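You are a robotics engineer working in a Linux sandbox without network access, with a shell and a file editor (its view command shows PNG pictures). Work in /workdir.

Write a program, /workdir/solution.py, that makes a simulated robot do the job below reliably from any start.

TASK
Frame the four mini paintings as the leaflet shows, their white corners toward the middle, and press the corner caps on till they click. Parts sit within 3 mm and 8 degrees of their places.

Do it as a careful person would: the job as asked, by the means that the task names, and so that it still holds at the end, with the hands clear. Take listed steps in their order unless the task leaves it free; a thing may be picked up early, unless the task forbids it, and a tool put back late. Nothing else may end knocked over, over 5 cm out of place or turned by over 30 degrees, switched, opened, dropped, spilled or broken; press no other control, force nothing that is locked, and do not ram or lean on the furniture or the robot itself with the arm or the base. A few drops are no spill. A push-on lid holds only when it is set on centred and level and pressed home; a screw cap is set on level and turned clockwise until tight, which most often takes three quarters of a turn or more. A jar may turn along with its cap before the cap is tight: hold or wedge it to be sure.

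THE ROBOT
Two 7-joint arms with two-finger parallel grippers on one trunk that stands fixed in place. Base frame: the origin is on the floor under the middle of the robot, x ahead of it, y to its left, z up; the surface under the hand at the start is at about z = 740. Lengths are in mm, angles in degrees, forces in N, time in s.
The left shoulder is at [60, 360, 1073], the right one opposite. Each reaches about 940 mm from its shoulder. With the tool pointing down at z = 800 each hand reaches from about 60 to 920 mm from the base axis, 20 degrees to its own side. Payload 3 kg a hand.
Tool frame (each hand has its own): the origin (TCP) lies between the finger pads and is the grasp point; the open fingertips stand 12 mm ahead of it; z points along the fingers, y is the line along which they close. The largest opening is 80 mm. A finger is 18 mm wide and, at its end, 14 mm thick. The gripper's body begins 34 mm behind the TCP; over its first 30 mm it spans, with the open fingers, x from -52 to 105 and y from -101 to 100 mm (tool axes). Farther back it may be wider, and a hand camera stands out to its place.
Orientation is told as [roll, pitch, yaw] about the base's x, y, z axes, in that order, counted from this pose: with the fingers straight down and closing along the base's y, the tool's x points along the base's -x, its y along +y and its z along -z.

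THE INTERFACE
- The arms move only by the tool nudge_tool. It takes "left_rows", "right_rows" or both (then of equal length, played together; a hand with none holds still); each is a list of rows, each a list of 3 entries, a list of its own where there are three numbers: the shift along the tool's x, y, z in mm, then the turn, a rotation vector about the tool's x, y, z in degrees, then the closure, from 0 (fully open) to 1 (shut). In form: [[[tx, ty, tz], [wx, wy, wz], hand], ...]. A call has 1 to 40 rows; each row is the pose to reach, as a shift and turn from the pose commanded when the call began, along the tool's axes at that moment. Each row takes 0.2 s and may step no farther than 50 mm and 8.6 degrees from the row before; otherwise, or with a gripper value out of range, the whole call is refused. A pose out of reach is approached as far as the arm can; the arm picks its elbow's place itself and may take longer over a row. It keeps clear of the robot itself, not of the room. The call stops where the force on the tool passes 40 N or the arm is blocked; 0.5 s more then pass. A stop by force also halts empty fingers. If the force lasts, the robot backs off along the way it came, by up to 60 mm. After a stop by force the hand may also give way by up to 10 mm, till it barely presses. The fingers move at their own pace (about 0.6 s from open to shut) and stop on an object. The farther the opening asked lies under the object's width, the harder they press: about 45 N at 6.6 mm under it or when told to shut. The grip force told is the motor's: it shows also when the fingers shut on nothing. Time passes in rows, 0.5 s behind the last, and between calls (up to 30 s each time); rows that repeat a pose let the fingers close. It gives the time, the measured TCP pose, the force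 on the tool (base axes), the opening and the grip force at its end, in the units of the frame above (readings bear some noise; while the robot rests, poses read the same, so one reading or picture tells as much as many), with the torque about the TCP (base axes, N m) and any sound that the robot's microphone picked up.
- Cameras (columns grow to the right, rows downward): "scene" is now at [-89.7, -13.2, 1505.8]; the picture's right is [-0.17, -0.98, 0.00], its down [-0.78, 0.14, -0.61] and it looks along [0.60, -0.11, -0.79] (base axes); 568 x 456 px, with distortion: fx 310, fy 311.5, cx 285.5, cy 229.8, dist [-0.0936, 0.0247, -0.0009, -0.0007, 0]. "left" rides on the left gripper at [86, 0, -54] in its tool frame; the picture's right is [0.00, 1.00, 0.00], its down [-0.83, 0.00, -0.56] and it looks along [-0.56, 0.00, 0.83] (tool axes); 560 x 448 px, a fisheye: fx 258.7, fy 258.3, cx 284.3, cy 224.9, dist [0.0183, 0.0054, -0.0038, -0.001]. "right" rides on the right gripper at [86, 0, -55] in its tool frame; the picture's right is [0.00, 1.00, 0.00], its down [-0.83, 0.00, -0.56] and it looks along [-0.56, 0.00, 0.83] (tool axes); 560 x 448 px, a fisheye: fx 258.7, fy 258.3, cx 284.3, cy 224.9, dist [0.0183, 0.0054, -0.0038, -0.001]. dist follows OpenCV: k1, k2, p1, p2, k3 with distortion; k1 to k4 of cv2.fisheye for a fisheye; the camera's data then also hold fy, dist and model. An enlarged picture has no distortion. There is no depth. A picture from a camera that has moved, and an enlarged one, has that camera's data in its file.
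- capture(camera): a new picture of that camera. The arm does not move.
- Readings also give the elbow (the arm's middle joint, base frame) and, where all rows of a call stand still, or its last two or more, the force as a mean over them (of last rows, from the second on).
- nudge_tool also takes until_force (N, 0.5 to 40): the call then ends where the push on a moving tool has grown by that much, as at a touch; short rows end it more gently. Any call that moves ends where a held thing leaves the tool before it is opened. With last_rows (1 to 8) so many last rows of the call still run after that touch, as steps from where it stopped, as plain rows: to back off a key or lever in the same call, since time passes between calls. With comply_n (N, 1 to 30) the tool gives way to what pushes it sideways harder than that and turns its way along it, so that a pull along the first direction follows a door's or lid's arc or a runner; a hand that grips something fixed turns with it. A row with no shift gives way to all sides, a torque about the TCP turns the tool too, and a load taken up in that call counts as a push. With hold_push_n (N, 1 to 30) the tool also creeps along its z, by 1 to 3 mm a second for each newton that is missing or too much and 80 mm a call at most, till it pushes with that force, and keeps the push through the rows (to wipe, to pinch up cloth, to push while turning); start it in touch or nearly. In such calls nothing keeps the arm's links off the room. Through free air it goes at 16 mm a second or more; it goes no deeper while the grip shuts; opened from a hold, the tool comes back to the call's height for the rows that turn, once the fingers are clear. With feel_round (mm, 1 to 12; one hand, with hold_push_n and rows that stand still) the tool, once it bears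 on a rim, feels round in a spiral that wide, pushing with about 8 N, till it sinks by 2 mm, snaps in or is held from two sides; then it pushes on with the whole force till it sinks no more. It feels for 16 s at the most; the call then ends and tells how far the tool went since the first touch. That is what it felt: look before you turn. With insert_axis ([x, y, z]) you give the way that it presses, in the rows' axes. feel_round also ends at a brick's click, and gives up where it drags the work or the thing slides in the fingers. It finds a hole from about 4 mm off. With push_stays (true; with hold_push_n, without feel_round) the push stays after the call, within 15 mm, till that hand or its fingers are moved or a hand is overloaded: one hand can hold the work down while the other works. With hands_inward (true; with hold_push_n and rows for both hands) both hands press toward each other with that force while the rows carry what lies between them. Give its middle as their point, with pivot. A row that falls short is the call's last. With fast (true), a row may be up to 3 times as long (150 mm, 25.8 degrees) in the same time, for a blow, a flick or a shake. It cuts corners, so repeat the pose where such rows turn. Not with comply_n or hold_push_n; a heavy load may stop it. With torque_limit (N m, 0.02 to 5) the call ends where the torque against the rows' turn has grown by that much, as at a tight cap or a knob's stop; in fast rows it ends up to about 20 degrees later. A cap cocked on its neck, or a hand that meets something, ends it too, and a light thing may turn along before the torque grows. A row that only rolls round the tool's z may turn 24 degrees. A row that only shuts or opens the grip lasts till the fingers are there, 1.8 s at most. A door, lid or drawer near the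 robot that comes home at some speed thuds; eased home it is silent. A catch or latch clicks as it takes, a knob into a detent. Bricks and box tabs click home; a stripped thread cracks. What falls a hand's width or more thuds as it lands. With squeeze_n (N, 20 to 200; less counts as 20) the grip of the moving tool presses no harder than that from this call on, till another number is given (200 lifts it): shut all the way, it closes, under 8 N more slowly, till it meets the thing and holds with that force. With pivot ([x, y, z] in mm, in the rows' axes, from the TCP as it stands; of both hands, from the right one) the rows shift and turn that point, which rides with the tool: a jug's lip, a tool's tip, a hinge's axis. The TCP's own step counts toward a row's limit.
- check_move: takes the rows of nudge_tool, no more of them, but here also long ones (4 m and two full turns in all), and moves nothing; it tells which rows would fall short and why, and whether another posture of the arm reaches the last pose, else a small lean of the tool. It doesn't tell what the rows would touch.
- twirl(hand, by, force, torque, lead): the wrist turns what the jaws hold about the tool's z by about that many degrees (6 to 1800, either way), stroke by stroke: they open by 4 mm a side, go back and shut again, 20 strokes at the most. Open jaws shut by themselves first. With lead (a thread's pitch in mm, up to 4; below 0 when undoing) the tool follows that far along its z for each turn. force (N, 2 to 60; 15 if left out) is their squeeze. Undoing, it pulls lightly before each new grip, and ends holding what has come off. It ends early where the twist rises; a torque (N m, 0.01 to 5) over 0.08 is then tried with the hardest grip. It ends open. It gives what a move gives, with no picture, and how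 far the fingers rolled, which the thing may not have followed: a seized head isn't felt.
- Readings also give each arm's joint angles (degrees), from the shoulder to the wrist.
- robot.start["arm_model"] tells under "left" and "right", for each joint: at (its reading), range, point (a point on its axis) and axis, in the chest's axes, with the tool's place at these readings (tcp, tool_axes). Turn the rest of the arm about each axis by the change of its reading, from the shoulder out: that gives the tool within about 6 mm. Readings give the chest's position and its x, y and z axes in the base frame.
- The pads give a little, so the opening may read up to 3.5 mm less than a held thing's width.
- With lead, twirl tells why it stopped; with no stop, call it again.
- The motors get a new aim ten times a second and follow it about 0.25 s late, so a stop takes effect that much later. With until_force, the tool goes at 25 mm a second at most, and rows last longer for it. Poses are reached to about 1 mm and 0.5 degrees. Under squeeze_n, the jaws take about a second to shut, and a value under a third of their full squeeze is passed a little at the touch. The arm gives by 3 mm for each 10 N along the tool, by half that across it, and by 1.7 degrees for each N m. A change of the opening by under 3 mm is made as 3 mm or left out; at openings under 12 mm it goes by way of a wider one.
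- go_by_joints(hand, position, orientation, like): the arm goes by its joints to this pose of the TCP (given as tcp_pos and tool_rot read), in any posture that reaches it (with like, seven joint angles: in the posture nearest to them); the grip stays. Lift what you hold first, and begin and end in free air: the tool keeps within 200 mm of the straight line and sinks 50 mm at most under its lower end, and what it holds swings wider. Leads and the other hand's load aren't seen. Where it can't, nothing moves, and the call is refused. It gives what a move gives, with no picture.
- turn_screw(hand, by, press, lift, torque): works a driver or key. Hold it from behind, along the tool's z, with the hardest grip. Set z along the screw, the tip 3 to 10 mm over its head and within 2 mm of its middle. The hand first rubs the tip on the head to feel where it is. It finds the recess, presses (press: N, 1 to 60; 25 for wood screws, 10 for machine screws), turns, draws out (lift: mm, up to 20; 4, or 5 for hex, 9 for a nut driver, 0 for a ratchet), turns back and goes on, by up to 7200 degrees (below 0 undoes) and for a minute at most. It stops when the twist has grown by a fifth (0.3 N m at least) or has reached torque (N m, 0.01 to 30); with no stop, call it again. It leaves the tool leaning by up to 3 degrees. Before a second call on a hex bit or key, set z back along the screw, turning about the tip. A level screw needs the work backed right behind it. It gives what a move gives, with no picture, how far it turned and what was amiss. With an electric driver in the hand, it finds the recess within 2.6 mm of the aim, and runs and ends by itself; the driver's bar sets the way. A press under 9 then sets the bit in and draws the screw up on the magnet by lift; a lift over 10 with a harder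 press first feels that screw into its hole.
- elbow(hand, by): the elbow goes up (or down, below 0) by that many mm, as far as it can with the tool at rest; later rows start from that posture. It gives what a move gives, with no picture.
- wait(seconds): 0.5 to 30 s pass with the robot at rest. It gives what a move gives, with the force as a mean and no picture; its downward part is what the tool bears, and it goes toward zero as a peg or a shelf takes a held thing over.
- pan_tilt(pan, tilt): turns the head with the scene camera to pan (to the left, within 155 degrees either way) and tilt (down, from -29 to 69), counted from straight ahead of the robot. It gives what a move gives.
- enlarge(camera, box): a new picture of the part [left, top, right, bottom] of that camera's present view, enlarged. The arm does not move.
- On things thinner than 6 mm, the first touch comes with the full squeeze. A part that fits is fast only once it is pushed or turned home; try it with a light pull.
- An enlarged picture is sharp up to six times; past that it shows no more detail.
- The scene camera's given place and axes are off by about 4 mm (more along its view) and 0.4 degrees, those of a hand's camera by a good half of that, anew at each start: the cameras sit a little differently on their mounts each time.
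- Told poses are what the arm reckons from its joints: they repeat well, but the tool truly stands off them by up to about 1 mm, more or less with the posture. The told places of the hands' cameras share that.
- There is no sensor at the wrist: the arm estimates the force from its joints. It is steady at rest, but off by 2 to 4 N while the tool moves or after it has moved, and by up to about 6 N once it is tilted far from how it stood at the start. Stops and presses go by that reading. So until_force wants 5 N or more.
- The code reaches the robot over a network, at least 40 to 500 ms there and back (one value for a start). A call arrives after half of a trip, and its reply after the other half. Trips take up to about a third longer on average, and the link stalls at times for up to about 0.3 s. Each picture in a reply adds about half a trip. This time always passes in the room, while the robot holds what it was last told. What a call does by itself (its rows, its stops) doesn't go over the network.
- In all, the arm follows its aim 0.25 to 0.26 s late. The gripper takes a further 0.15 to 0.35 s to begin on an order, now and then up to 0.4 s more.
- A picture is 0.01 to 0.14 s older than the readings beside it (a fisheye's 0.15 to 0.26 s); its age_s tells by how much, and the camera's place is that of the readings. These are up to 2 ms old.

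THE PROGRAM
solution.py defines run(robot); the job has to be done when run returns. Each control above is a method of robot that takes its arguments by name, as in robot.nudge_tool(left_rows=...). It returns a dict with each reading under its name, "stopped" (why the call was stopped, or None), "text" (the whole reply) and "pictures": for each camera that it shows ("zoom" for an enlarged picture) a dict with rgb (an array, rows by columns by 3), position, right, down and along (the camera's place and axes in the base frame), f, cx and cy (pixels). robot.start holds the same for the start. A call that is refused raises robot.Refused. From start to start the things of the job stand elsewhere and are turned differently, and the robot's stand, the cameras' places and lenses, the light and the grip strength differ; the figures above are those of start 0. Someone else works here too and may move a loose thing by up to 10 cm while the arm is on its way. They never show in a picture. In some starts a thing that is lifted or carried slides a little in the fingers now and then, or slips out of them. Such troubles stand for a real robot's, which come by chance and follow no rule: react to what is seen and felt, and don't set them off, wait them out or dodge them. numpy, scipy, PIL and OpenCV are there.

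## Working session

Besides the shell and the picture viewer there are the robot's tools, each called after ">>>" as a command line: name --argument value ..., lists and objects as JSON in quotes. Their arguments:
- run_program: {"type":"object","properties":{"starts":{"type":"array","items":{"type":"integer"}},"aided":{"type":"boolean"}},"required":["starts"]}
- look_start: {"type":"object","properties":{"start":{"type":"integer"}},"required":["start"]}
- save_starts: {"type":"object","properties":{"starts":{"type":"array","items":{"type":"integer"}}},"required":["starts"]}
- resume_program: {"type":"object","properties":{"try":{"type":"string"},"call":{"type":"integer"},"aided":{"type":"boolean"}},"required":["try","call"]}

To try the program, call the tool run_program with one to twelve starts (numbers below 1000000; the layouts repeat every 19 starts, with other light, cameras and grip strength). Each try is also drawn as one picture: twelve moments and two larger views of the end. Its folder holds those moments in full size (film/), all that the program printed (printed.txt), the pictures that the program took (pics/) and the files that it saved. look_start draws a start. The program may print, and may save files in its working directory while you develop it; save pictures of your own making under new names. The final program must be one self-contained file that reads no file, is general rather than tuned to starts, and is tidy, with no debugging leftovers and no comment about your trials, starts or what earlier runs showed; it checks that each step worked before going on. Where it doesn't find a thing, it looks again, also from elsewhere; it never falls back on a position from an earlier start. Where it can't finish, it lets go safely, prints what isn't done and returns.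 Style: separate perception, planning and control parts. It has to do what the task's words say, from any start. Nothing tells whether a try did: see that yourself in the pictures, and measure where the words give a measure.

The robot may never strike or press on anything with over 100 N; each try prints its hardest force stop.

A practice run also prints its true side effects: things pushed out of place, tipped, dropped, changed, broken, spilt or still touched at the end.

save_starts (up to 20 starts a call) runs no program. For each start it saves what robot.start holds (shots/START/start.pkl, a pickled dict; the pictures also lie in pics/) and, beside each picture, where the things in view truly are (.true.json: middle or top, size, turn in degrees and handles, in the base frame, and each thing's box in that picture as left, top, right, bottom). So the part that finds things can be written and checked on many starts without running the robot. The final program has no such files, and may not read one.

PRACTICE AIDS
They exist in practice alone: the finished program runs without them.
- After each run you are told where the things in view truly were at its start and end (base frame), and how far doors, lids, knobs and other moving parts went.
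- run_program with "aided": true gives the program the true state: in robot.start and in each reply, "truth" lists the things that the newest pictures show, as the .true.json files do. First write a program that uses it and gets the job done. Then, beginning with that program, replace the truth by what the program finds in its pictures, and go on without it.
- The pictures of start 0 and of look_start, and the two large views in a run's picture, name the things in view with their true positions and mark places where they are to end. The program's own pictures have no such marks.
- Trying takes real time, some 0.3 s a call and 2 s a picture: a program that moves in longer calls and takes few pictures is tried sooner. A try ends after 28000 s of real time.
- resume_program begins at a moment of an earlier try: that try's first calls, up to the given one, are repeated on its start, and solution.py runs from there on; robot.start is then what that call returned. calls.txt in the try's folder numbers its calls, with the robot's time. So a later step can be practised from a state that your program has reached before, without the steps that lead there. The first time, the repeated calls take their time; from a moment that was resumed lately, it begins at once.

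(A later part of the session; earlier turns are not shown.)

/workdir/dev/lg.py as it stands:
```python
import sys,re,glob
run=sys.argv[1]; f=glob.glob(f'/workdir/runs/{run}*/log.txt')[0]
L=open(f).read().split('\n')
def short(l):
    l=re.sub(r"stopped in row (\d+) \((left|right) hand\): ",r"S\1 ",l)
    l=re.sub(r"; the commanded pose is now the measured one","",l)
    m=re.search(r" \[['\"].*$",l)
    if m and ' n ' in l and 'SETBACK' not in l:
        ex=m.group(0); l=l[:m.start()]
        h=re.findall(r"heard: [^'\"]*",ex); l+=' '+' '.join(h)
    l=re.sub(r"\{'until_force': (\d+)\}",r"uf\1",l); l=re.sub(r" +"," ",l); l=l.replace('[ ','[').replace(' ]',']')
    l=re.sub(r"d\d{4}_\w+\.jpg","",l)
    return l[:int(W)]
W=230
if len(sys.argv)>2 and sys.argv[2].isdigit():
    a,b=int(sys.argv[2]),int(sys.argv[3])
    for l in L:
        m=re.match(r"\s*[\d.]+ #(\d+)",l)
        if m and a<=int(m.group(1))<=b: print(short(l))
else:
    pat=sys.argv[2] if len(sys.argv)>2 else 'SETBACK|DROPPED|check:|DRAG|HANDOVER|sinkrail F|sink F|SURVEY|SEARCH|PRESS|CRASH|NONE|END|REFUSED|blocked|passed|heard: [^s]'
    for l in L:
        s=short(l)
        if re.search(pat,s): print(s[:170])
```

```bash
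cd /workdir; python3 dev/lg.py 024_start128 108 345 | grep -E "FETCH|examine|first|SETBACK|found|SEARCH|next" | cut -c1-130
```

```text
 170.9 #108 found blue painting 0.61 [100.2 -190.4 8.1] y-90 t0 
 170.9 #108 found teal painting 0.55 [-99.2 -378.3 1.] y-167 t23 
 170.9 #108 found short rail 0.54 [-15.3 -270.4 12.2] y-0 t0 
 170.9 #108 found short rail 0.54 [59.8 -370.6 9.5] y33 t18 
 170.9 #108 found spacer 0.75 [-77.2 -193.5 10.2] y91 t0 
 170.9 #108 found spacer 0.66 [-152.3 -266.5 10.1] y141 t0 
 170.9 #108 found spacer 0.62 [-169.5 133.4 10.1] y149 t0 
 170.9 #108 found cap 0.70 [-195.5 -8. -11.3] y0 t0 
 170.9 #108 found cap 0.70 [165.7 24.1 -11.2] y0 t0 
 170.9 #108 found cap 0.68 [-195.1 -199.1 -11.3] y0 t0 
 170.9 #108 found cap 0.47 [99.2 -10.1 15.8] y0 t0 
 170.9 #108 found spacer 0.39 [-71.3 186.3 16.7] y60 t1 
 170.9 #108 found gold painting 0.34 [6.4 156. 32.8] y108 t97 
 170.9 #108 FETCH cap [99.2 -10.1 15.8] y0 t0
 170.9 #108 first r c5.1 p-0 r0 w15/35 g[-0. 0. 7.7] down [16. -192. 6.8] y0 t0
 204.8 #112 examine 0.34 [100.4 -8.6 14.9] y0 t0 moved [1.2 1.5 -0.9]  
 211.6 #115 examine 0.19 [99.8 -9. 15.5] y0 t0 moved [-0.6 -0.4 0.7]  
 214.2 #116 SEARCH NEAR
 214.2 #117 found cap 0.70 [163.9 20. 2.3] y0 t0 
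 214.2 #117 SETBACK the part is not where it was ['advance', 'fetch', 'inspect', 'inspect']
 217.6 #118 FETCH cap [163.9 20. 2.3] y0 t0
 217.6 #118 first r c6.5 p-15 r0 w15/35 g[0.5 0. 9.7] down [16. -192. 7.4] y0 t5
 225.6 #122 examine 0.49 [159.8 24.1 -0.4] y0 t0 moved [-4.1 4.1 -2.6]  
 233.6 #125 examine 0.51 [163.7 23.8 4.8] y0 t0 moved [3.9 -0.3 5.2]  
 233.6 #125 first r c6.2 p-15 r0 w15/35 g[-2.4 0. 8.9] down [16. -192. 7.4] y0 t5
 241.1 #128 examine 0.26 [159.3 24.4 0.5] y0 t0 moved [-4.4 0.6 -4.4]  
 245.5 #130 SEARCH NEAR
 245.5 #131 found cap 0.70 [160.8 23.8 2.3] y0 t0 
 245.5 #131 SETBACK the part is not where it was ['advance', 'fetch', 'inspect']
 248.8 #132 FETCH cap [160.8 23.8 2.3] y0 t0
 248.8 #132 first l c6.8 p-5 r0 w15/35 g[-0.7 0. 7.7] down [16. -192. 7.] y0 t0
 259.1 #138 examine 0.50 [160.1 28.8 0.4] y-0 t0 moved [-0.7 5. -1.9]  
 267.0 #141 examine 0.02 [162.5 28.8 -3.6] y0 t0 moved [2.4 -0. -4.]  
 270.4 #143 SEARCH NEAR
 270.4 #144 found cap 0.70 [165.8 23.2 2.3] y-0 t0 
 270.4 #144 found pink painting 0.46 [100.5 190.4 8.9] y90 t1 
 270.4 #144 SETBACK the part is not where it was ['advance', 'fetch', 'inspect', 'inspect']
 274.5 #145 FETCH cap [165.7 24.1 -11.2] y-0 t0
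 274.5 #145 first NONE
 277.1 #149 examine 0.55 [165.4 21.7 -11.1] y0 t0 moved [-0.3 -2.4 0.1]  
 282.4 #152 examine 0.49 [157.5 28.5 -3.9] y154 t90 moved [-7.9 6.8 7.2]  
 282.4 #152 first NONE
 282.4 #152 SETBACK no good hold ['assemble', 'advance', 'fetch']
 286.1 #154 FETCH cap [165.8 23.2 2.3] y0 t0
 286.1 #154 first NONE
 288.3 #158 examine 0.36 [152. 27.9 9.4] y-0 t0 moved [-13.8 4.7 7.2]  
 294.4 #161 examine 0.74 [168.2 18.7 -10.7] y-0 t0 moved [16.2 -9.2 -20.1]  
 294.4 #161 first NONE
 294.4 #161 SETBACK no good hold ['assemble', 'advance', 'fetch']
 297.4 #162 FETCH cap [157.5 28.5 -3.9] y151 t90
 297.4 #162 first NONE
 299.3 #166 examine 0.56 [164.6 24.1 0.4] y0 t0 moved [7.1 -4.4 4.3]  
 305.2 #169 examine 0.11 [164.7 23.9 -0.6] y0 t0 moved [0.1 -0.2 -1.]  
 307.8 #170 SEARCH NEAR
 307.8 #171 found cap 0.44 [96.3 141.4 6.8] y-0 t0 
 307.8 #171 found pink painting 0.52 [99.1 196.2 10.7] y90 t0 
 311.8 #174 found cap 0.70 [161. 23. 2.8] y-0 t0 
 311.8 #174 found pink painting 0.52 [100.2 191.3 9.1] y90 t0 
 311.8 #174 SETBACK the part is not where it was ['advance', 'fetch', 'inspect', 'inspect']
 316.1 #175 FETCH cap [161. 23. 2.8] y-0 t0
 316.1 #175 first l c6.0 p-15 r0 w15/35 g[0.9 0. 8.3] down [16. -192. 7.4] y-0 t5
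 320.0 #179 examine 0.83 [163. 28.7 -8.3] y-0 t180 moved [2. 5.7 -11.1]  
 320.0 #179 first NONE
 320.0 #179 SETBACK no good hold ['assemble', 'advance', 'fetch']
 323.4 #180 FETCH cap [163. 28.7 -8.3] y-0 t180
 323.4 #180 first NONE
 326.2 #184 examine 0.80 [162.5 27.6 -7.9] y-0 t180 moved [-0.5 -1.1 0.4]  
 326.2 #184 first NONE
 326.2 #184 SETBACK no good hold ['assemble', 'advance', 'fetch']
 330.7 #186 FETCH cap [168.2 18.7 -10.7] y-0 t0
 330.7 #186 first NONE
 332.9 #190 examine 0.41 [155. 24.7 3.9] y-0 t0 moved [-13.2 6. 14.6]  
 340.1 #193 examine 0.60 [167.5 25. 0.5] y-0 t0 moved [12.5 0.3 -3.4]  
 340.1 #193 first NONE
 340.1 #193 SETBACK no good hold ['assemble', 'advance', 'fetch']
 343.4 #194 FETCH cap [162.5 27.6 -7.9] y-0 t180
 343.4 #194 first NONE
 345.7 #198 examine 0.75 [165.4 23. -7.6] y0 t180 moved [2.9 -4.7 0.3]  
 345.7 #198 first NONE
 345.7 #198 SETBACK no good hold ['assemble', 'advance', 'fetch']
 350.5 #200 FETCH cap [167.5 25. 0.5] y0 t0
 350.5 #200 first NONE
 352.8 #204 examine 0.74 [165.4 23.2 -2.4] y0 t0 moved [-2.1 -1.8 -2.9]  
 352.8 #204 first NONE
 352.8 #204 SETBACK no good hold ['assemble', 'advance', 'fetch']
 356.0 #205 FETCH cap [165.4 23. -7.6] y0 t180
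 356.0 #205 first NONE
 358.2 #209 examine 0.56 [165.4 22.8 -7.6] y0 t180 moved [0. -0.2 0.]  
 363.6 #212 examine 0.48 [157.5 28.6 -4.] y4 t90 moved [-8. 5.8 3.7]  
 363.6 #212 first NONE
 363.6 #212 SETBACK no good hold ['assemble', 'advance', 'fetch']
 367.4 #214 FETCH cap [165.4 23.2 -2.4] y0 t0
 367.4 #214 first NONE
 369.5 #218 examine 0.47 [163.5 25.7 -2.9] y0 t0 moved [-1.9 2.5 -0.5]  
 375.5 #221 examine 0.79 [169.1 20. -8.7] y-0 t0 moved [5.6 -5.7 -5.8]  
 375.5 #221 first NONE
 375.5 #221 SETBACK no good hold ['assemble', 'advance', 'fetch']
 379.8 #223 FETCH cap [157.5 28.6 -4.] y5 t90
 379.8 #223 first NONE
 381.3 #227 examine 0.47 [164.3 24.7 3.2] y0 t0 moved [6.8 -3.9 7.2]  
 386.6 #230 examine 0.07 [164.6 24.1 0.5] y0 t0 moved [0.4 -0.6 -2.7]  
 389.3 #231 SEARCH NEAR
 389.3 #232 found cap 0.59 [100.2 4.6 15.7] y-0 t0 
 389.3 #232 SETBACK the part is not where it was ['advance', 'fetch', 'inspect', 'inspect']
 392.2 #233 FETCH cap [100.2 4.6 15.7] y-0 t0
 392.2 #233 first l c5.2 p-0 r0 w15/35 g[-0. 0. 7.7] down [16. -192. 6.8] y180 t0
 394.4 #237 examine 0.36 [99.7 7. 15.8] y-0 t0 moved [-0.5 2.4 0.]  
 401.1 #240 examine 0.04 [100.1 6.9 15.2] y-0 t0 moved [0.4 -0.1 -0.6]  
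 403.7 #241 SEARCH NEAR
 403.7 #242 found cap 0.70 [164.6 24. 4.8] y-0 t0 
 403.7 #242 SETBACK the part is not where it was ['advance', 'fetch', 'inspect', 'inspect']
 406.5 #243 FETCH cap [164.6 24. 4.8] y-0 t0
 406.5 #243 first l c6.2 p-15 r0 w15/35 g[-2.4 0. 8.9] down [16. -192. 7.4] y-0 t5
 413.2 #247 examine 0.80 [164.5 25.1 -9.7] y-0 t180 moved [-0. 1.1 -14.5]  
 413.2 #247 first NONE
 413.2 #247 SETBACK no good hold ['assemble', 'advance', 'fetch']
 416.7 #248 FETCH cap [164.5 25.1 -9.7] y-0 t180
 416.7 #248 first NONE
 419.6 #252 examine 0.79 [163.9 25. -8.8] y-0 t180 moved [-0.7 -0.2 0.9]  
 419.6 #252 first NONE
 419.6 #252 SETBACK no good hold ['assemble', 'advance', 'fetch']
 424.0 #254 FETCH cap [163.9 25. -8.8] y-0 t180
 424.0 #254 first NONE
 426.2 #258 examine 0.79 [163.6 24.7 -8.5] y-0 t180 moved [-0.3 -0.2 0.3]  
 426.2 #258 first NONE
 426.2 #258 SETBACK no good hold ['assemble', 'advance', 'fetch']
 430.6 #260 FETCH cap [163.6 24.7 -8.5] y-0 t180
 430.6 #260 first NONE
 432.8 #264 examine 0.80 [163.6 24.6 -8.4] y-0 t180 moved [-0. -0.1 0.]  
 432.8 #264 first NONE
 432.8 #264 SETBACK no good hold ['assemble', 'advance', 'fetch']
 437.3 #266 FETCH cap [163.6 24.6 -8.4] y-0 t180
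 437.3 #266 first NONE
 439.5 #270 examine 0.79 [163.7 24.9 -8.3] y-0 t180 moved [0.1 0.3 0.1]  
 439.5 #270 first NONE
 439.5 #270 SETBACK no good hold ['assemble', 'advance', 'fetch']
 444.0 #272 FETCH cap [169.1 20. -8.7] y-0 t0
 444.0 #272 first NONE
 446.1 #276 examine 0.41 [155.9 22.7 3.4] y0 t0 moved [-13.3 2.7 12.1]  
 453.3 #279 examine 0.11 [157.9 23.2 1.] y0 t0 moved [2. 0.5 -2.5]  
 456.0 #280 SEARCH NEAR
 456.0 #281 found cap 0.70 [164.8 25. 5.2] y0 t0 
 456.0 #281 SETBACK the part is not where it was ['advance', 'fetch', 'inspect', 'inspect']
 458.8 #282 FETCH cap [164.8 25. 5.2] y0 t0
 458.8 #282 first l c6.3 p-15 r0 w15/35 g[-2.4 0. 8.9] down [16. -192. 7.4] y0 t5
 465.4 #286 examine 0.46 [157.7 28.1 2.5] y-0 t0 moved [-7.2 3.1 -2.7]  
 472.9 #289 examine 0.09 [158.2 28.2 1.7] y-0 t0 moved [0.5 0. -0.8]  
 476.4 #291 SEARCH NEAR
 476.4 #292 found cap 0.70 [165.7 22.4 5.2] y-0 t0 
 476.4 #292 SETBACK the part is not where it was ['advance', 'fetch', 'inspect', 'inspect']
 479.3 #293 FETCH cap [165.7 22.4 5.2] y-0 t0
 479.3 #293 first l c6.6 p-10 r0 w15/35 g[-1.6 0. 9.1] down [16. -192. 6.8] y-0 t0
 485.9 #297 examine 0.45 [157.3 27.4 3.5] y-0 t0 moved [-8.4 5. -1.7]  
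 493.8 #300 examine 0.55 [167.9 27.1 2.5] y-0 t0 moved [10.7 -0.3 -1.]  
 493.8 #300 first NONE
 493.8 #300 SETBACK no good hold ['assemble', 'advance', 'fetch']
 497.3 #301 FETCH cap [167.9 27.1 2.5] y-0 t0
 497.3 #301 first NONE
 500.2 #305 examine 0.34 [164.9 21.9 5.3] y11 t90 moved [-3. -5.2 2.8]  
 506.7 #308 examine 0.45 [153.9 24.5 -11.1] y0 t0 moved [-11. 2.6 -16.4]  
 506.7 #308 first NONE
 506.7 #308 SETBACK no good hold ['assemble', 'advance', 'fetch']
 510.1 #309 FETCH cap [153.9 24.5 -11.1] y0 t0
 510.1 #309 first NONE
 517.4 #313 examine 0.40 [164.8 22.7 4.6] y0 t0 moved [10.9 -1.8 15.7]  
 522.7 #316 examine 0.07 [164.7 22.7 0.5] y0 t0 moved [-0.1 -0. -4.1]  
 525.1 #317 SEARCH NEAR
 525.1 #318 found cap 0.70 [157. 28.4 5.2] y-0 t0 
 525.1 #318 SETBACK the part is not where it was ['advance', 'fetch', 'inspect', 'inspect']
 527.9 #319 FETCH cap [157. 28.4 5.2] y-0 t0
 527.9 #319 first l c5.6 p-10 r0 w15/35 g[-1.6 0. 9.1] down [16. -192. 6.8] y-0 t0
 530.6 #323 examine 0.48 [156.5 28.8 2.7] y0 t0 moved [-0.5 0.4 -2.5]  
 537.9 #326 examine 0.61 [166.9 27.2 2.1] y0 t0 moved [10.3 -1.5 -0.6]  
 537.9 #326 first NONE
 537.9 #326 SETBACK no good hold ['assemble', 'advance', 'fetch']
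 541.2 #327 FETCH cap [166.9 27.2 2.1] y0 t0
 541.2 #327 first NONE
 544.1 #331 examine 0.35 [165. 22.8 1.1] y0 t0 moved [-1.9 -4.4 -1.1]  
 550.6 #334 examine 0.45 [153.9 24.6 -10.9] y0 t0 moved [-11.1 1.7 -12.]  
 550.6 #334 first NONE
 550.6 #334 SETBACK no good hold ['assemble', 'advance', 'fetch']
 553.8 #335 FETCH cap [153.9 24.6 -10.9] y0 t0
 553.8 #335 first NONE
 561.0 #339 examine 0.41 [165. 22.7 4.4] y0 t180 moved [11.1 -1.9 15.3]  
 567.5 #342 examine 0.47 [153.5 24.5 -10.7] y0 t0 moved [-11.5 1.8 -15.1]  
 567.5 #342 first NONE
 567.5 #342 SETBACK no good hold ['assemble', 'advance', 'fetch']
 570.8 #343 FETCH cap [153.5 24.5 -10.7] y0 t0
 570.8 #343 first NONE
```

```bash
cd /workdir; for s in 119 123 125 126 127 129 133 136 137; do echo "== $s"; python3 dev/lg.py 024_start$s | cut -c1-120; grep -c "heard: .*snap" runs/024_start$s/log.txt; done
```

```text
== 119
 0.0 #0 SURVEY (300,)
 162.1 #114 SEARCH NEAR
 162.1 #115 SETBACK the part is not where it was ['advance', 'fetch', 'inspect']
 306.2 #221 SEARCH NEAR
 306.2 #222 SETBACK the part is not where it was ['advance', 'fetch', 'inspect']
 520.3 #381 HANDOVER
 683.8 #502 END cpu 114 maxrss 240
4
== 123
 0.0 #0 SURVEY (300,)
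 654.9 #491 END cpu 92 maxrss 237
4
== 125
 0.0 #0 SURVEY (300,)
 665.4 #463 END cpu 92 maxrss 236
4
== 126
 0.0 #0 SURVEY (300,)
 205.7 #144 SEARCH NEAR
 205.7 #145 SETBACK the part is not where it was ['advance', 'fetch', 'inspect']
 695.8 #486 END cpu 86 maxrss 234
4
== 127
 0.0 #0 SURVEY (300,)
 292.3 #216 SEARCH NEAR
 292.3 #217 SETBACK the part is not where it was ['advance', 'fetch', 'inspect']
 408.8 #311 SEARCH NEAR
 408.8 #312 SETBACK the part is not where it was ['advance', 'fetch', 'inspect']
 470.3 #356 HANDOVER
 754.6 #539 END cpu 104 maxrss 238
4
== 129
 0.0 #0 SURVEY (300,)
 206.4 #116 SEARCH NEAR
 206.4 #117 SETBACK the part is not where it was ['advance', 'fetch', 'inspect', 'inspect']
 553.4 #334 SEARCH NEAR
 568.4 #341 SETBACK the part is not where it was ['advance', 'fetch', 'inspect']
 817.5 #500 END cpu 108 maxrss 234
4
== 133
 0.0 #0 SURVEY (300,)
 167.1 #107 SEARCH NEAR
 167.1 #108 SETBACK the part is not where it was ['advance', 'fetch', 'inspect']
 403.0 #278 PRESS HOME
 769.4 #524 SETBACK the part does not sit on its place ['advance', 'deliver', 'fit_in', 'confirm']
 880.4 #587 PRESS HOME
 897.0 #596 END cpu 110 maxrss 239
4
== 136
 0.0 #0 SURVEY (300,)
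 344.6 #209 sink False [-1.9 2.2 4.6]
 412.7 #256 SEARCH NEAR
 412.7 #257 SETBACK the part is not where it was ['advance', 'fetch', 'inspect']
 903.0 #569 END cpu 121 maxrss 236
4
== 137
 0.0 #0 SURVEY (300,)
 173.8 #107 SEARCH NEAR
 173.8 #108 SETBACK the part is not where it was ['advance', 'fetch', 'inspect']
 839.4 #518 END cpu 105 maxrss 239
4
```

```bash
cd /workdir; python3 dev/lg.py 024_start132 524 560 | cut -c1-190; echo ...; python3 dev/lg.py 024_start132 596 690 | grep -E "FETCH|examine|first|SETBACK|found|SEARCH|next|heard|check|PRESS" | cut -c1-150
```

```text
 650.3 #524 r n 1 to [557.5 135.4 770.2] err [0.3 -0.3 0.1] 0.1 F [0.3, 1.2, -0.3] gap 14.2 q [32 52 16 87 -18 43 -35] {'squeeze_n': 30} 
 651.9 #525 r n 5 to [557.8 135.1 800.3] err [-0.5 -0.4 0.6] 0.1 F [0.6, 1.4, -2.8] gap 14.2 q [31 49 17 88 -18 46 -35] 
 651.9 #525 next r c0.5 p0 r0 w15/15 g[0.2 0. 8.6] fit [84. -104. 39.8] y90 t0
 654.9 #527 r n 12 to [782.3 -133.4 826.7] err [1. -0.3 0.7] 0.3 F [-0.4, 1.3, 0.3] gap 14.2 q [8 56 14 69 -14 56 -66] 
 654.9 #529 grip 0.55 slid [-0.5 -0.1 -1.6] [-0. -0.1 -0.] 
 654.9 #529 post 0.81 [0. 0.2 -0.] 
 654.9 #529 sight board [0.9 -0.3 2.2] target [1. -0.5 2.8] sup 0.53 
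 656.6 #530 r n 2 to [783.3 -134.4 817.] err [0. 0.8 -0.5] 0.2 F [0.0, 1.1, -0.2] gap 14.2 q [8 58 14 68 -14 56 -66] 
 657.5 #531 r n 2 to [783.3 -134.4 817.] err [-0.2 1. -0.4] 0.3 F [0.0, 1.3, -0.1] gap 14.2 q [8 58 14 69 -14 56 -66] 
 658.5 #532 r n 2 to [783.3 -134.4 817.] err [-0.2 -0.1 -0.3] 0.3 F [0.1, 1.7, -0.3] gap 14.2 q [8 58 14 69 -14 56 -66] 
 660.0 #533 r n 6 to [783.3 -134.4 802.] err [-0.1 -0.3 8.8] 0.3 F [-0.2, 1.2, 1.9] gap 14.2 q [8 58 14 68 -14 55 -66] uf7 S4 TOUCH 
 660.0 #533 sink True [-0.1 -0.3 4.8]
 661.8 #534 r n 6 to [783.2 -134.7 796.8] err [0.9 -2.1 6.2] 0.2 F [-3.0, -4.6, 12.0] gap 14.4 q [8 59 14 68 -15 54 -66] uf20 
 664.2 #535 r n 9 to [784.1 -136.8 781.] err [0.7 0.7 22.1] 0.2 F [-3.6, -1.0, 4.5] gap 14.2 q [8 59 14 68 -15 55 -67] uf30 S9 TOUCH 
 665.6 #536 r n 1 to [784.8 -136.1 803.1] err [0.5 -0.1 0.] 0.1 F [-0.5, -0.3, 0.4] gap 27.2 q [8 59 14 68 -15 55 -67] 
 667.4 #537 r n 6 to [785.3 -136.2 863.1] err [0.4 -0.1 -1.2] 0.0 F [0.4, 1.0, -1.0] gap 27.2 q [7 54 15 69 -14 59 -67] 
 667.4 #538 seated 0.32 [1. 0. 9.3] [-0.5 0.4 -0.]  
 667.4 #538 SETBACK the part does not sit on its place ['advance', 'deliver', 'fit_in', 'confirm']
 669.1 #539 r n 5 to [785.7 -136.3 861.9] err [0.1 0. 0.] 0.0 F [0.4, 0.9, -1.1] gap 27.2 q [7 54 15 69 -14 59 -67] 
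 669.1 #539 FETCH cap [84.9 -104.6 49.6] y90 t1
 669.1 #539 first r c0.4 p1 r0 w15/35 g[-0. 0. 7.7] fit [84. -104. 39.8] y90 t0
 671.8 #541 r n 2 to [784.3 -134.3 886.] err [-0.1 0.1 -0.2] 0.4 F [1.0, 1.4, -1.0] gap 35.2 q [8 52 15 68 -14 62 -66] 
 671.8 #542 anchor [-0.5 -0.4 -1.3]
 671.8 #543 examine 0.39 [84.8 -108. 17.4] y-48 t90 moved [-0.1 -3.4 -32.3]  
 677.0 #545 r n 15 to [782.6 -138.5 847.6] err [0.3 0.3 0.1] 0.2 F [-0.2, 0.3, 0.0] gap 80.0 q [17 53 0 70 0 57 17] 
 677.0 #546 examine 0.34 [83.3 -101.1 35.1] y98 t90 moved [-1.5 6.9 17.8]  
 677.0 #546 first NONE
 677.0 #546 SETBACK no good hold ['assemble', 'advance', 'fetch']
 679.1 #547 r n 5 to [782.9 -138.2 847.7] err [0. 0. 0.] 0.1 F [-0.2, 0.3, 0.0] gap 80.0 q [17 53 0 70 0 57 17] 
 679.1 #547 FETCH cap [83.3 -101.1 35.1] y98 t90
 679.1 #547 first NONE
 684.6 #549 r n 21 to [779.2 -113.6 863.2] err [0.1 -0.7 -0.1] 0.4 F [-0.9, 0.2, -1.5] gap 80.0 q [17 56 9 64 -24 66 -67] 
 684.6 #550 anchor [0.6 1.1 -0.]
 684.6 #551 examine 0.39 [83.3 -104.3 34.7] y93 t90 moved [-0.1 -3.2 -0.4]  
 690.0 #553 r n 20 to [781.5 -133.8 865.] err [0.5 -0. 0.3] 0.2 F [-1.0, 0.2, 0.8] gap 80.0 q [18 52 0 70 0 58 17] 
 690.0 #554 examine 0.23 [83.4 -102.4 35.6] y91 t90 moved [0.1 1.9 0.9]  
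 692.1 #555 r n 5 to [782. -133.8 865.3] err [0. 0. 0.] 0.1 F [-0.9, 0.3, 0.8] gap 80.0 q [18 52 0 70 0 58 17] 
 692.1 #555 SEARCH NEAR
 692.1 #556 anchor [0.1 -0.1 -0.]
 692.1 #556 found cap 0.61 [89.5 -135.8 6.7] y-0 t0 
 692.1 #556 SETBACK the part is not where it was ['advance', 'fetch', 'inspect', 'inspect']
 693.9 #557 r n 5 to [782. -133.8 865.3] err [0. 0. 0.1] 0.1 F [-1.0, 0.1, 0.8] gap 80.0 q [18 52 0 70 0 58 17] 
 693.9 #557 FETCH cap [89.5 -135.8 6.7] y-0 t0
 693.9 #557 first r c1.9 p-5 r0 w15/35 g[-3.8 0. 9.] fit [84. -104. 39.8] y90 t0
 699.2 #559 r n 15 to [788.5 -169.1 843.] err [-0.4 0.3 -0.] 0.3 F [0.2, 1.5, -0.2] gap 35.0 q [1 54 18 73 -11 54 -71] 
 699.2 #560 anchor [-0.1 -0.7 -0.3]
...
 750.4 #598 FETCH cap [16. -255.7 6.7] y60 t0
 750.4 #598 first r c1.3 p-0 r0 w15/35 g[-0. 0. 7.7] fit [84. -104. 39.8] y90 t0
 752.8 #602 examine 0.85 [14.3 -258.9 6.4] y60 t0 moved [-1.7 -3.2 -0.3]  
 752.8 #602 first r c0.6 p-0 r0 w15/35 g[-0. 0. 7.7] fit [84. -104. 39.7] y90 t0
 754.7 #605 examine 0.70 [14.6 -257.1 3.] y60 t0 moved [0.3 1.8 -3.4]  
 754.7 #605 first NONE
 754.7 #605 SETBACK no good hold ['assemble', 'advance', 'fetch']
 758.8 #607 FETCH cap [14.6 -257.1 3.] y60 t0
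 758.8 #607 first NONE
 760.9 #611 examine 0.83 [14.6 -258.7 6.2] y0 t0 moved [-0.1 -1.7 3.2]  
 760.9 #611 first r c1.3 p-0 r0 w15/35 g[-0. 0. 7.7] fit [84. -104. 39.8] y90 t0
 762.9 #614 examine 0.79 [14.6 -258.4 4.9] y-0 t0 moved [0. 0.3 -1.3]  
 762.9 #614 first r c0.8 p-0 r0 w15/35 g[-0. 0. 9.2] fit [84. -104. 39.8] y90 t0
 765.1 #617 examine 0.76 [14.6 -258.2 4.2] y-0 t0 moved [-0. 0.2 -0.7]  
 765.1 #617 first NONE
 765.1 #617 SETBACK no good hold ['assemble', 'advance', 'fetch']
 769.5 #619 FETCH cap [-183.4 -36.7 -11.3] y0 t0
 769.5 #619 first r c2.2 p0 r0 w15/27 g[-3. 0. 7.7] fit [84. -104. 39.8] y-30 t0
 774.7 #623 examine 0.73 [-181.6 -38.2 -9.7] y-180 t90 moved [1.8 -1.6 1.6]  
 774.7 #623 first r c8.8 p-10 r0 w15/27 g[-8.1 0. 7.5] down [-140. 160. 9.3] y-30 t25
 776.8 #626 examine 0.71 [-181.7 -38.4 -10.3] y-179 t90 moved [-0. -0.2 -0.6]  
 776.8 #626 first r c8.4 p-10 r0 w15/22 g[-8.1 0. 7.5] down [-140. 160. 9.3] y-30 t25
 787.2 #632 next r c6.7 p-10 r0 w15/15 g[-8.4 0. 7.5] down [-140. 160. 9.3] y-30 t25
 798.9 #637 FETCH cap [-139.9 159.8 6.7] y-30 t0
 798.9 #637 first r c1.5 p0 r0 w15/35 g[-0. 0. 7.7] fit [84. -104. 39.8] y90 t0
 802.5 #641 examine 0.79 [-140.7 163.2 7.4] y-30 t0 moved [-0.8 3.4 0.6]  
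 802.5 #641 first r c0.9 p-0 r0 w15/35 g[-0. 0. 7.7] fit [84. -104. 39.8] y90 t0
 804.6 #644 examine 0.64 [-140.6 164.1 5.7] y-30 t0 moved [0.1 0.9 -1.7]  
 804.6 #644 first r c1.0 p0 r0 w15/35 g[-0. 0. 9.2] fit [84. -104. 39.8] y90 t0
 815.0 #650 next r c0.5 p0 r0 w15/15 g[0.1 0. 9.3] fit [84. -104. 39.8] y90 t0
 837.9 #664 PRESS HOME
 845.8 #669 r n 13 to [784.2 -132.8 793.8] err [1.3 -0.3 23.2] 0.1 F [-1.4, 0.5, 3.8] gap 0.0 q [10 58 11 68 -11 56 -68] uf30 S12 TOUCH heard: snap
 849.3 #671 FETCH cap [14.6 -258.2 4.2] y0 t0
 849.3 #671 first NONE
 852.8 #675 examine 0.78 [14.5 -259.1 6.] y-0 t0 moved [-0.1 -0.8 1.7]  
 852.8 #675 first r c4.1 p-20 r0 w15/27 g[2.5 0. 10.7] fit [84. 104. 39.7] y30 t0
 858.2 #678 examine 0.86 [14.6 -259.4 7.1] y-0 t0 moved [0.1 -0.3 1.1]  
 858.2 #678 first r c2.8 p-20 r0 w15/27 g[-0.3 0. 9.7] fit [84. 104. 39.7] y30 t0
 860.7 #681 examine 0.28 [14.6 -259.4 7.] y0 t0 moved [0. 0. -0.1]  
 864.9 #683 SEARCH NEAR
 864.9 #684 found cap 0.70 [16. -260.3 6.8] y0 t0 
 864.9 #684 SETBACK the part is not where it was ['advance', 'fetch', 'inspect']
 866.7 #685 FETCH cap [16. -260.3 6.8] y0 t0
 866.7 #685 first r c4.0 p-15 r0 w15/35 g[0.5 0. 9.7] fit [84. 104. 39.8] y30 t0
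 869.6 #689 examine 0.87 [14.8 -259.2 7.1] y0 t0 moved [-1.2 1.1 0.3]  
 869.6 #689 first r c2.7 p-20 r0 w15/35 g[-0.3 0. 9.7] fit [84. 104. 39.8] y30 t0
```

```bash
cd /workdir; python3 dev/lg.py 024_start133 512 596 | grep -E "FETCH|examine|first|SETBACK|found|SEARCH|next|heard|check|PRESS|uf14|uf22|uf7" | cut -c1-170; python3 dev/lg.py 024_start132 105 142 | cut -c1-170;
```

```text
 756.7 #518 l n 7 to [586.6 24.1 799.5] err [1. -0.3 13.6] 0.2 F [1.9, 0.6, -0.2] gap 13.9 q [14 37 18 109 -18 38 44] uf7 S3 TOUCH 
 769.4 #524 SETBACK the part does not sit on its place ['advance', 'deliver', 'fit_in', 'confirm']
 771.7 #525 FETCH cap [88.2 104.6 42.2] y0 t1
 771.7 #525 first l c0.9 p1 r0 w15/22 g[-0. 0. 7.7] fit [84. 104. 39.8] y0 t0
 773.7 #529 examine 0.42 [85.2 104.4 46.2] y119 t90 moved [-3. -0.2 3.9]  
 781.7 #532 examine 0.41 [89. 104.6 40.8] y-180 t90 moved [3.8 0.2 -5.4]  
 781.7 #532 first l c11.7 p-15 r0 w15/22 g[-8.2 0. 5.3] down [94. 192. 9.3] y-150 t25
 789.6 #535 examine 0.35 [89. 104.6 40.9] y-179 t90 moved [0. -0. 0.1]  
 789.6 #535 first l c10.7 p-15 r0 w15/22 g[-8.2 0. 5.3] down [94. 192. 9.3] y-150 t25
 800.9 #541 next l c10.0 p-15 r0 w15/15 g[-8. 0. 5.] down [94. 192. 9.3] y-150 t25
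 811.4 #546 FETCH cap [93.8 191.6 6.7] y-150 t0
 811.4 #546 first l c1.3 p0 r0 w15/35 g[-0. 0. 7.7] fit [84. 104. 39.7] y-180 t0
 815.3 #550 examine 0.79 [95.3 192.3 7.3] y32 t90 moved [1.5 0.7 0.6]  
 815.3 #550 first l c15.9 p-10 r0 w15/35 g[-8.6 0. 4.6] down [-36. 288. 9.3] y-90 t25
 824.5 #554 examine 0.74 [94.5 191.7 8.7] y31 t90 moved [-0.8 -0.6 1.3]  
 824.5 #554 first l c14.0 p-15 r0 w15/35 g[-8.2 0. 5.3] down [94. 192. 9.3] y-150 t25
 836.0 #560 next l c13.5 p-15 r0 w15/15 g[-8.3 0. 5.6] down [94. 192. 9.3] y-150 t25
 849.6 #565 FETCH cap [93.9 192.3 6.7] y-150 t0
 849.6 #565 first l c1.3 p0 r0 w15/35 g[-0. 0. 7.7] fit [84. 104. 39.8] y-180 t0
 853.3 #569 examine 0.82 [97.6 195.3 7.4] y0 t0 moved [3.7 2.9 0.6]  
 853.3 #569 first l c0.6 p-0 r0 w15/35 g[-0. 0. 7.7] fit [84. 104. 39.7] y0 t0
 856.6 #572 examine 0.80 [97.6 195.3 7.3] y0 t0 moved [0. 0. -0.]  
 856.6 #572 first l c0.6 p-0 r0 w15/35 g[-0. 0. 7.7] fit [84. 104. 39.7] y0 t0
 865.3 #576 next l c0.2 p0 r0 w15/15 g[-0.2 0. 7.5] fit [84. 104. 39.7] y0 t0
 872.4 #582 l n 7 to [585.8 24.5 798.7] err [-0.6 -0.3 7.5] 0.3 F [1.2, -2.1, 2.8] gap 13.9 q [33 35 0 110 1 35 32] uf7 S7 TOUCH 
 880.4 #587 PRESS HOME
 889.3 #592 l n 13 to [584.6 24. 793.1] err [0.5 -0.4 24.3] 0.2 F [1.2, 0.2, 2.2] gap 0.0 q [33 34 0 110 0 36 32] uf30 S10 TOUCH heard: snap
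 131.1 #105 r n 1 to [665.4 14. 784.3] err [0. 0. 0.] 0.0 F [0.8, 0.3, 0.1] gap 64.4 q [9 56 29 83 -32 50 -132] 
 132.9 #106 r n 6 to [665.4 14. 844.3] err [-0.4 0.2 -0.3] 0.0 F [0.0, 0.6, -1.7] gap 64.4 q [7 50 32 85 -29 54 -133] 
 132.9 #107 seated 0.93 [0. -0.1 -0.2] [-0.1 -1.1 0.3]  
 132.9 #107 PLACED spacer [-34. 44. 19.] y-90 t0
 132.9 #107 FETCH spacer [-185.2 278.2 6.] y110 t36
 132.9 #107 first r c2.6 p33 r15 w52/72 g[0. -0. 11.] fit [34. 44. 19.] y90 t0
 136.8 #109 r n 13 to [507.6 248.2 842.3] err [-0.4 -0.4 0.] 0.3 F [0.9, 0.1, -1.0] gap 72.4 q [44 49 18 85 -67 46 -102] 
 136.8 #110 anchor [0.4 -0.6 0.3]
 136.8 #111 examine 0.85 [-185.6 278.2 3.7] y110 t35 moved [-0.5 0. -2.3]  
 136.8 #111 first r c2.2 p33 r14 w52/59 g[0. -0. 8.] fit [34. 44. 19.] y90 t0
 138.4 #113 r n 3 to [509.4 247.6 795.9] err [-0.6 0.1 0.2] 0.2 F [0.0, 1.1, -0.3] gap 59.6 q [45 54 16 83 -70 43 -99] 
 138.4 #114 examine 0.83 [-185.8 278.3 3.6] y110 t36 moved [-0.1 0. -0.1]  
 138.4 #114 first r c2.3 p34 r14 w52/59 g[0. -0. 8.] fit [34. 44. 19.] y90 t0
 139.8 #115 r n 2 to [509.2 247.6 791.7] err [-0.5 -0.4 0.1] 0.3 F [-0.5, 1.5, 0.0] gap 59.6 q [45 54 15 83 -72 42 -97] 
 140.7 #116 r n 2 to [509.2 247.6 791.7] err [0.9 -0.6 0.4] 0.3 F [-0.7, 1.5, 0.1] gap 59.6 q [45 54 15 83 -71 42 -97] 
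 141.7 #117 r n 2 to [509.2 247.6 791.7] err [-0.4 0.5 -0.6] 0.3 F [-0.4, 1.5, -0.3] gap 59.6 q [46 55 15 83 -71 42 -98] 
 143.6 #118 r n 10 to [509.2 247.6 767.7] err [-1.8 1.6 16.] 0.3 F [-2.6, 0.9, 1.0] gap 59.6 q [46 56 15 82 -71 42 -97] uf8 S7 TOUCH 
 143.6 #118 SETBACK the jaws did not get the part ['advance', 'fetch', 'take']
 145.2 #119 r n 5 to [507.4 249.2 783.7] err [1.1 -0.8 0.9] 0.1 F [-3.8, 0.9, 1.3] gap 59.6 q [46 56 15 82 -71 42 -97] 
 147.0 #120 r n 6 to [508.5 248.4 844.2] err [0.7 0. -0.8] 0.3 F [0.1, -1.0, -2.3] gap 59.6 q [44 49 17 86 -68 44 -101] 
 147.0 #120 FETCH spacer [-185.8 278.3 3.6] y110 t36
 147.0 #120 first r c3.7 p14 r14 w52/72 g[0. -9. 10.9] fit [34. 44. 19.] y-90 t0
 148.5 #122 r n 4 to [514. 251.3 844.9] err [0.5 -0.6 -0.3] 0.3 F [0.7, -0.2, -0.5] gap 71.6 q [40 57 26 70 -47 62 -122] 
 148.5 #123 anchor [0. 0.3 -0.2]
 148.5 #124 examine 0.85 [-185.7 278. 4.] y111 t36 moved [0. -0.3 0.3]  
 148.5 #124 first r c2.9 p13 r14 w52/72 g[0. -4. 10.9] fit [34. 44. 19.] y-90 t0
 149.9 #126 r n 2 to [510.5 249.4 800.4] err [-0.3 -0.6 -0.8] 0.4 F [0.5, -0.6, -1.0] gap 71.6 q [41 61 24 69 -48 60 -121] 
 149.9 #127 examine 0.27 [-186.4 276.8 2.] y111 t35 moved [-0.7 -1.2 -1.9]  
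 151.8 #128 r n 5 to [510.2 248.8 799.6] err [0. 0.1 0.3] 0.2 F [0.6, -0.4, -1.1] gap 71.6 q [41 61 24 69 -48 60 -121] 
 153.3 #129 r n 5 to [510.2 248.8 845.1] err [0.9 -0.1 -0.3] 0.1 F [0.7, -0.2, -2.3] gap 71.6 q [40 56 26 70 -47 62 -122] 
 153.3 #129 SEARCH NEAR
 153.3 #130 anchor [0. -0.4 -0.3]
 153.3 #130 found spacer 0.83 [-185.3 278.2 3.9] y111 t35 
 153.3 #130 SETBACK the part is not where it was ['advance', 'fetch', 'inspect']
 155.6 #131 r n 5 to [511.1 248.7 844.8] err [-0.1 0.1 -0.1] 0.1 F [0.7, -0.3, -2.1] gap 71.6 q [40 57 26 70 -47 62 -122] 
 155.6 #131 FETCH spacer [-185.3 278.2 3.9] y111 t35
 155.6 #131 first r c3.7 p-23 r14 w52/72 g[0. -6.2 11.] fit [34. 44. 19.] y-90 t0
 162.7 #133 r n 32 to [512.7 250.2 843.2] err [-0.4 0.3 0.1] 0.2 F [-0.2, 0.0, -0.3] gap 71.6 q [60 50 -4 81 -32 44 56] 
 163.5 #134 r n 1 to [512.7 250.2 843.2] err [-0. 0.3 0.5] 0.3 F [-0.2, 0.2, -0.4] gap 71.6 q [60 50 -4 81 -32 44 56] 
 163.5 #135 anchor [0.2 1.5 -0.5]
 163.5 #136 examine 0.91 [-184.4 278.4 6.] y111 t35 moved [0.9 0.1 2.1]  
 163.5 #136 first r c2.4 p-23 r14 w52/72 g[0. -1.9 11.] fit [34. 44. 19.] y-90 t0
 164.9 #138 r n 2 to [510.5 249.9 800.6] err [-0.1 -0.6 -0.3] 0.1 F [-0.1, 1.1, -0.4] gap 71.6 q [60 54 -5 80 -33 40 58] 
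 164.9 #139 examine 0.26 [-182.9 278.3 4.4] y111 t36 moved [1.5 -0.1 -1.6]  
 166.8 #140 r n 5 to [510.4 249.3 800.3] err [0. 0. 0.] 0.1 F [-0.3, 1.0, -0.6] gap 71.6 q [60 54 -5 80 -33 40 58] 
 168.3 #141 r n 5 to [510.4 249.3 844.9] err [-0.6 0.4 -0.4] 0.0 F [0.7, 0.1, -0.4] gap 71.6 q [60 49 -4 82 -32 43 56] 
 168.3 #141 SEARCH NEAR
 168.3 #142 anchor [-0.7 -0.5 -0.5]
 168.3 #142 found spacer 0.87 [-184.4 278.1 5.5] y111 t36 
 168.3 #142 SETBACK the part is not where it was ['advance', 'fetch', 'inspect']
```

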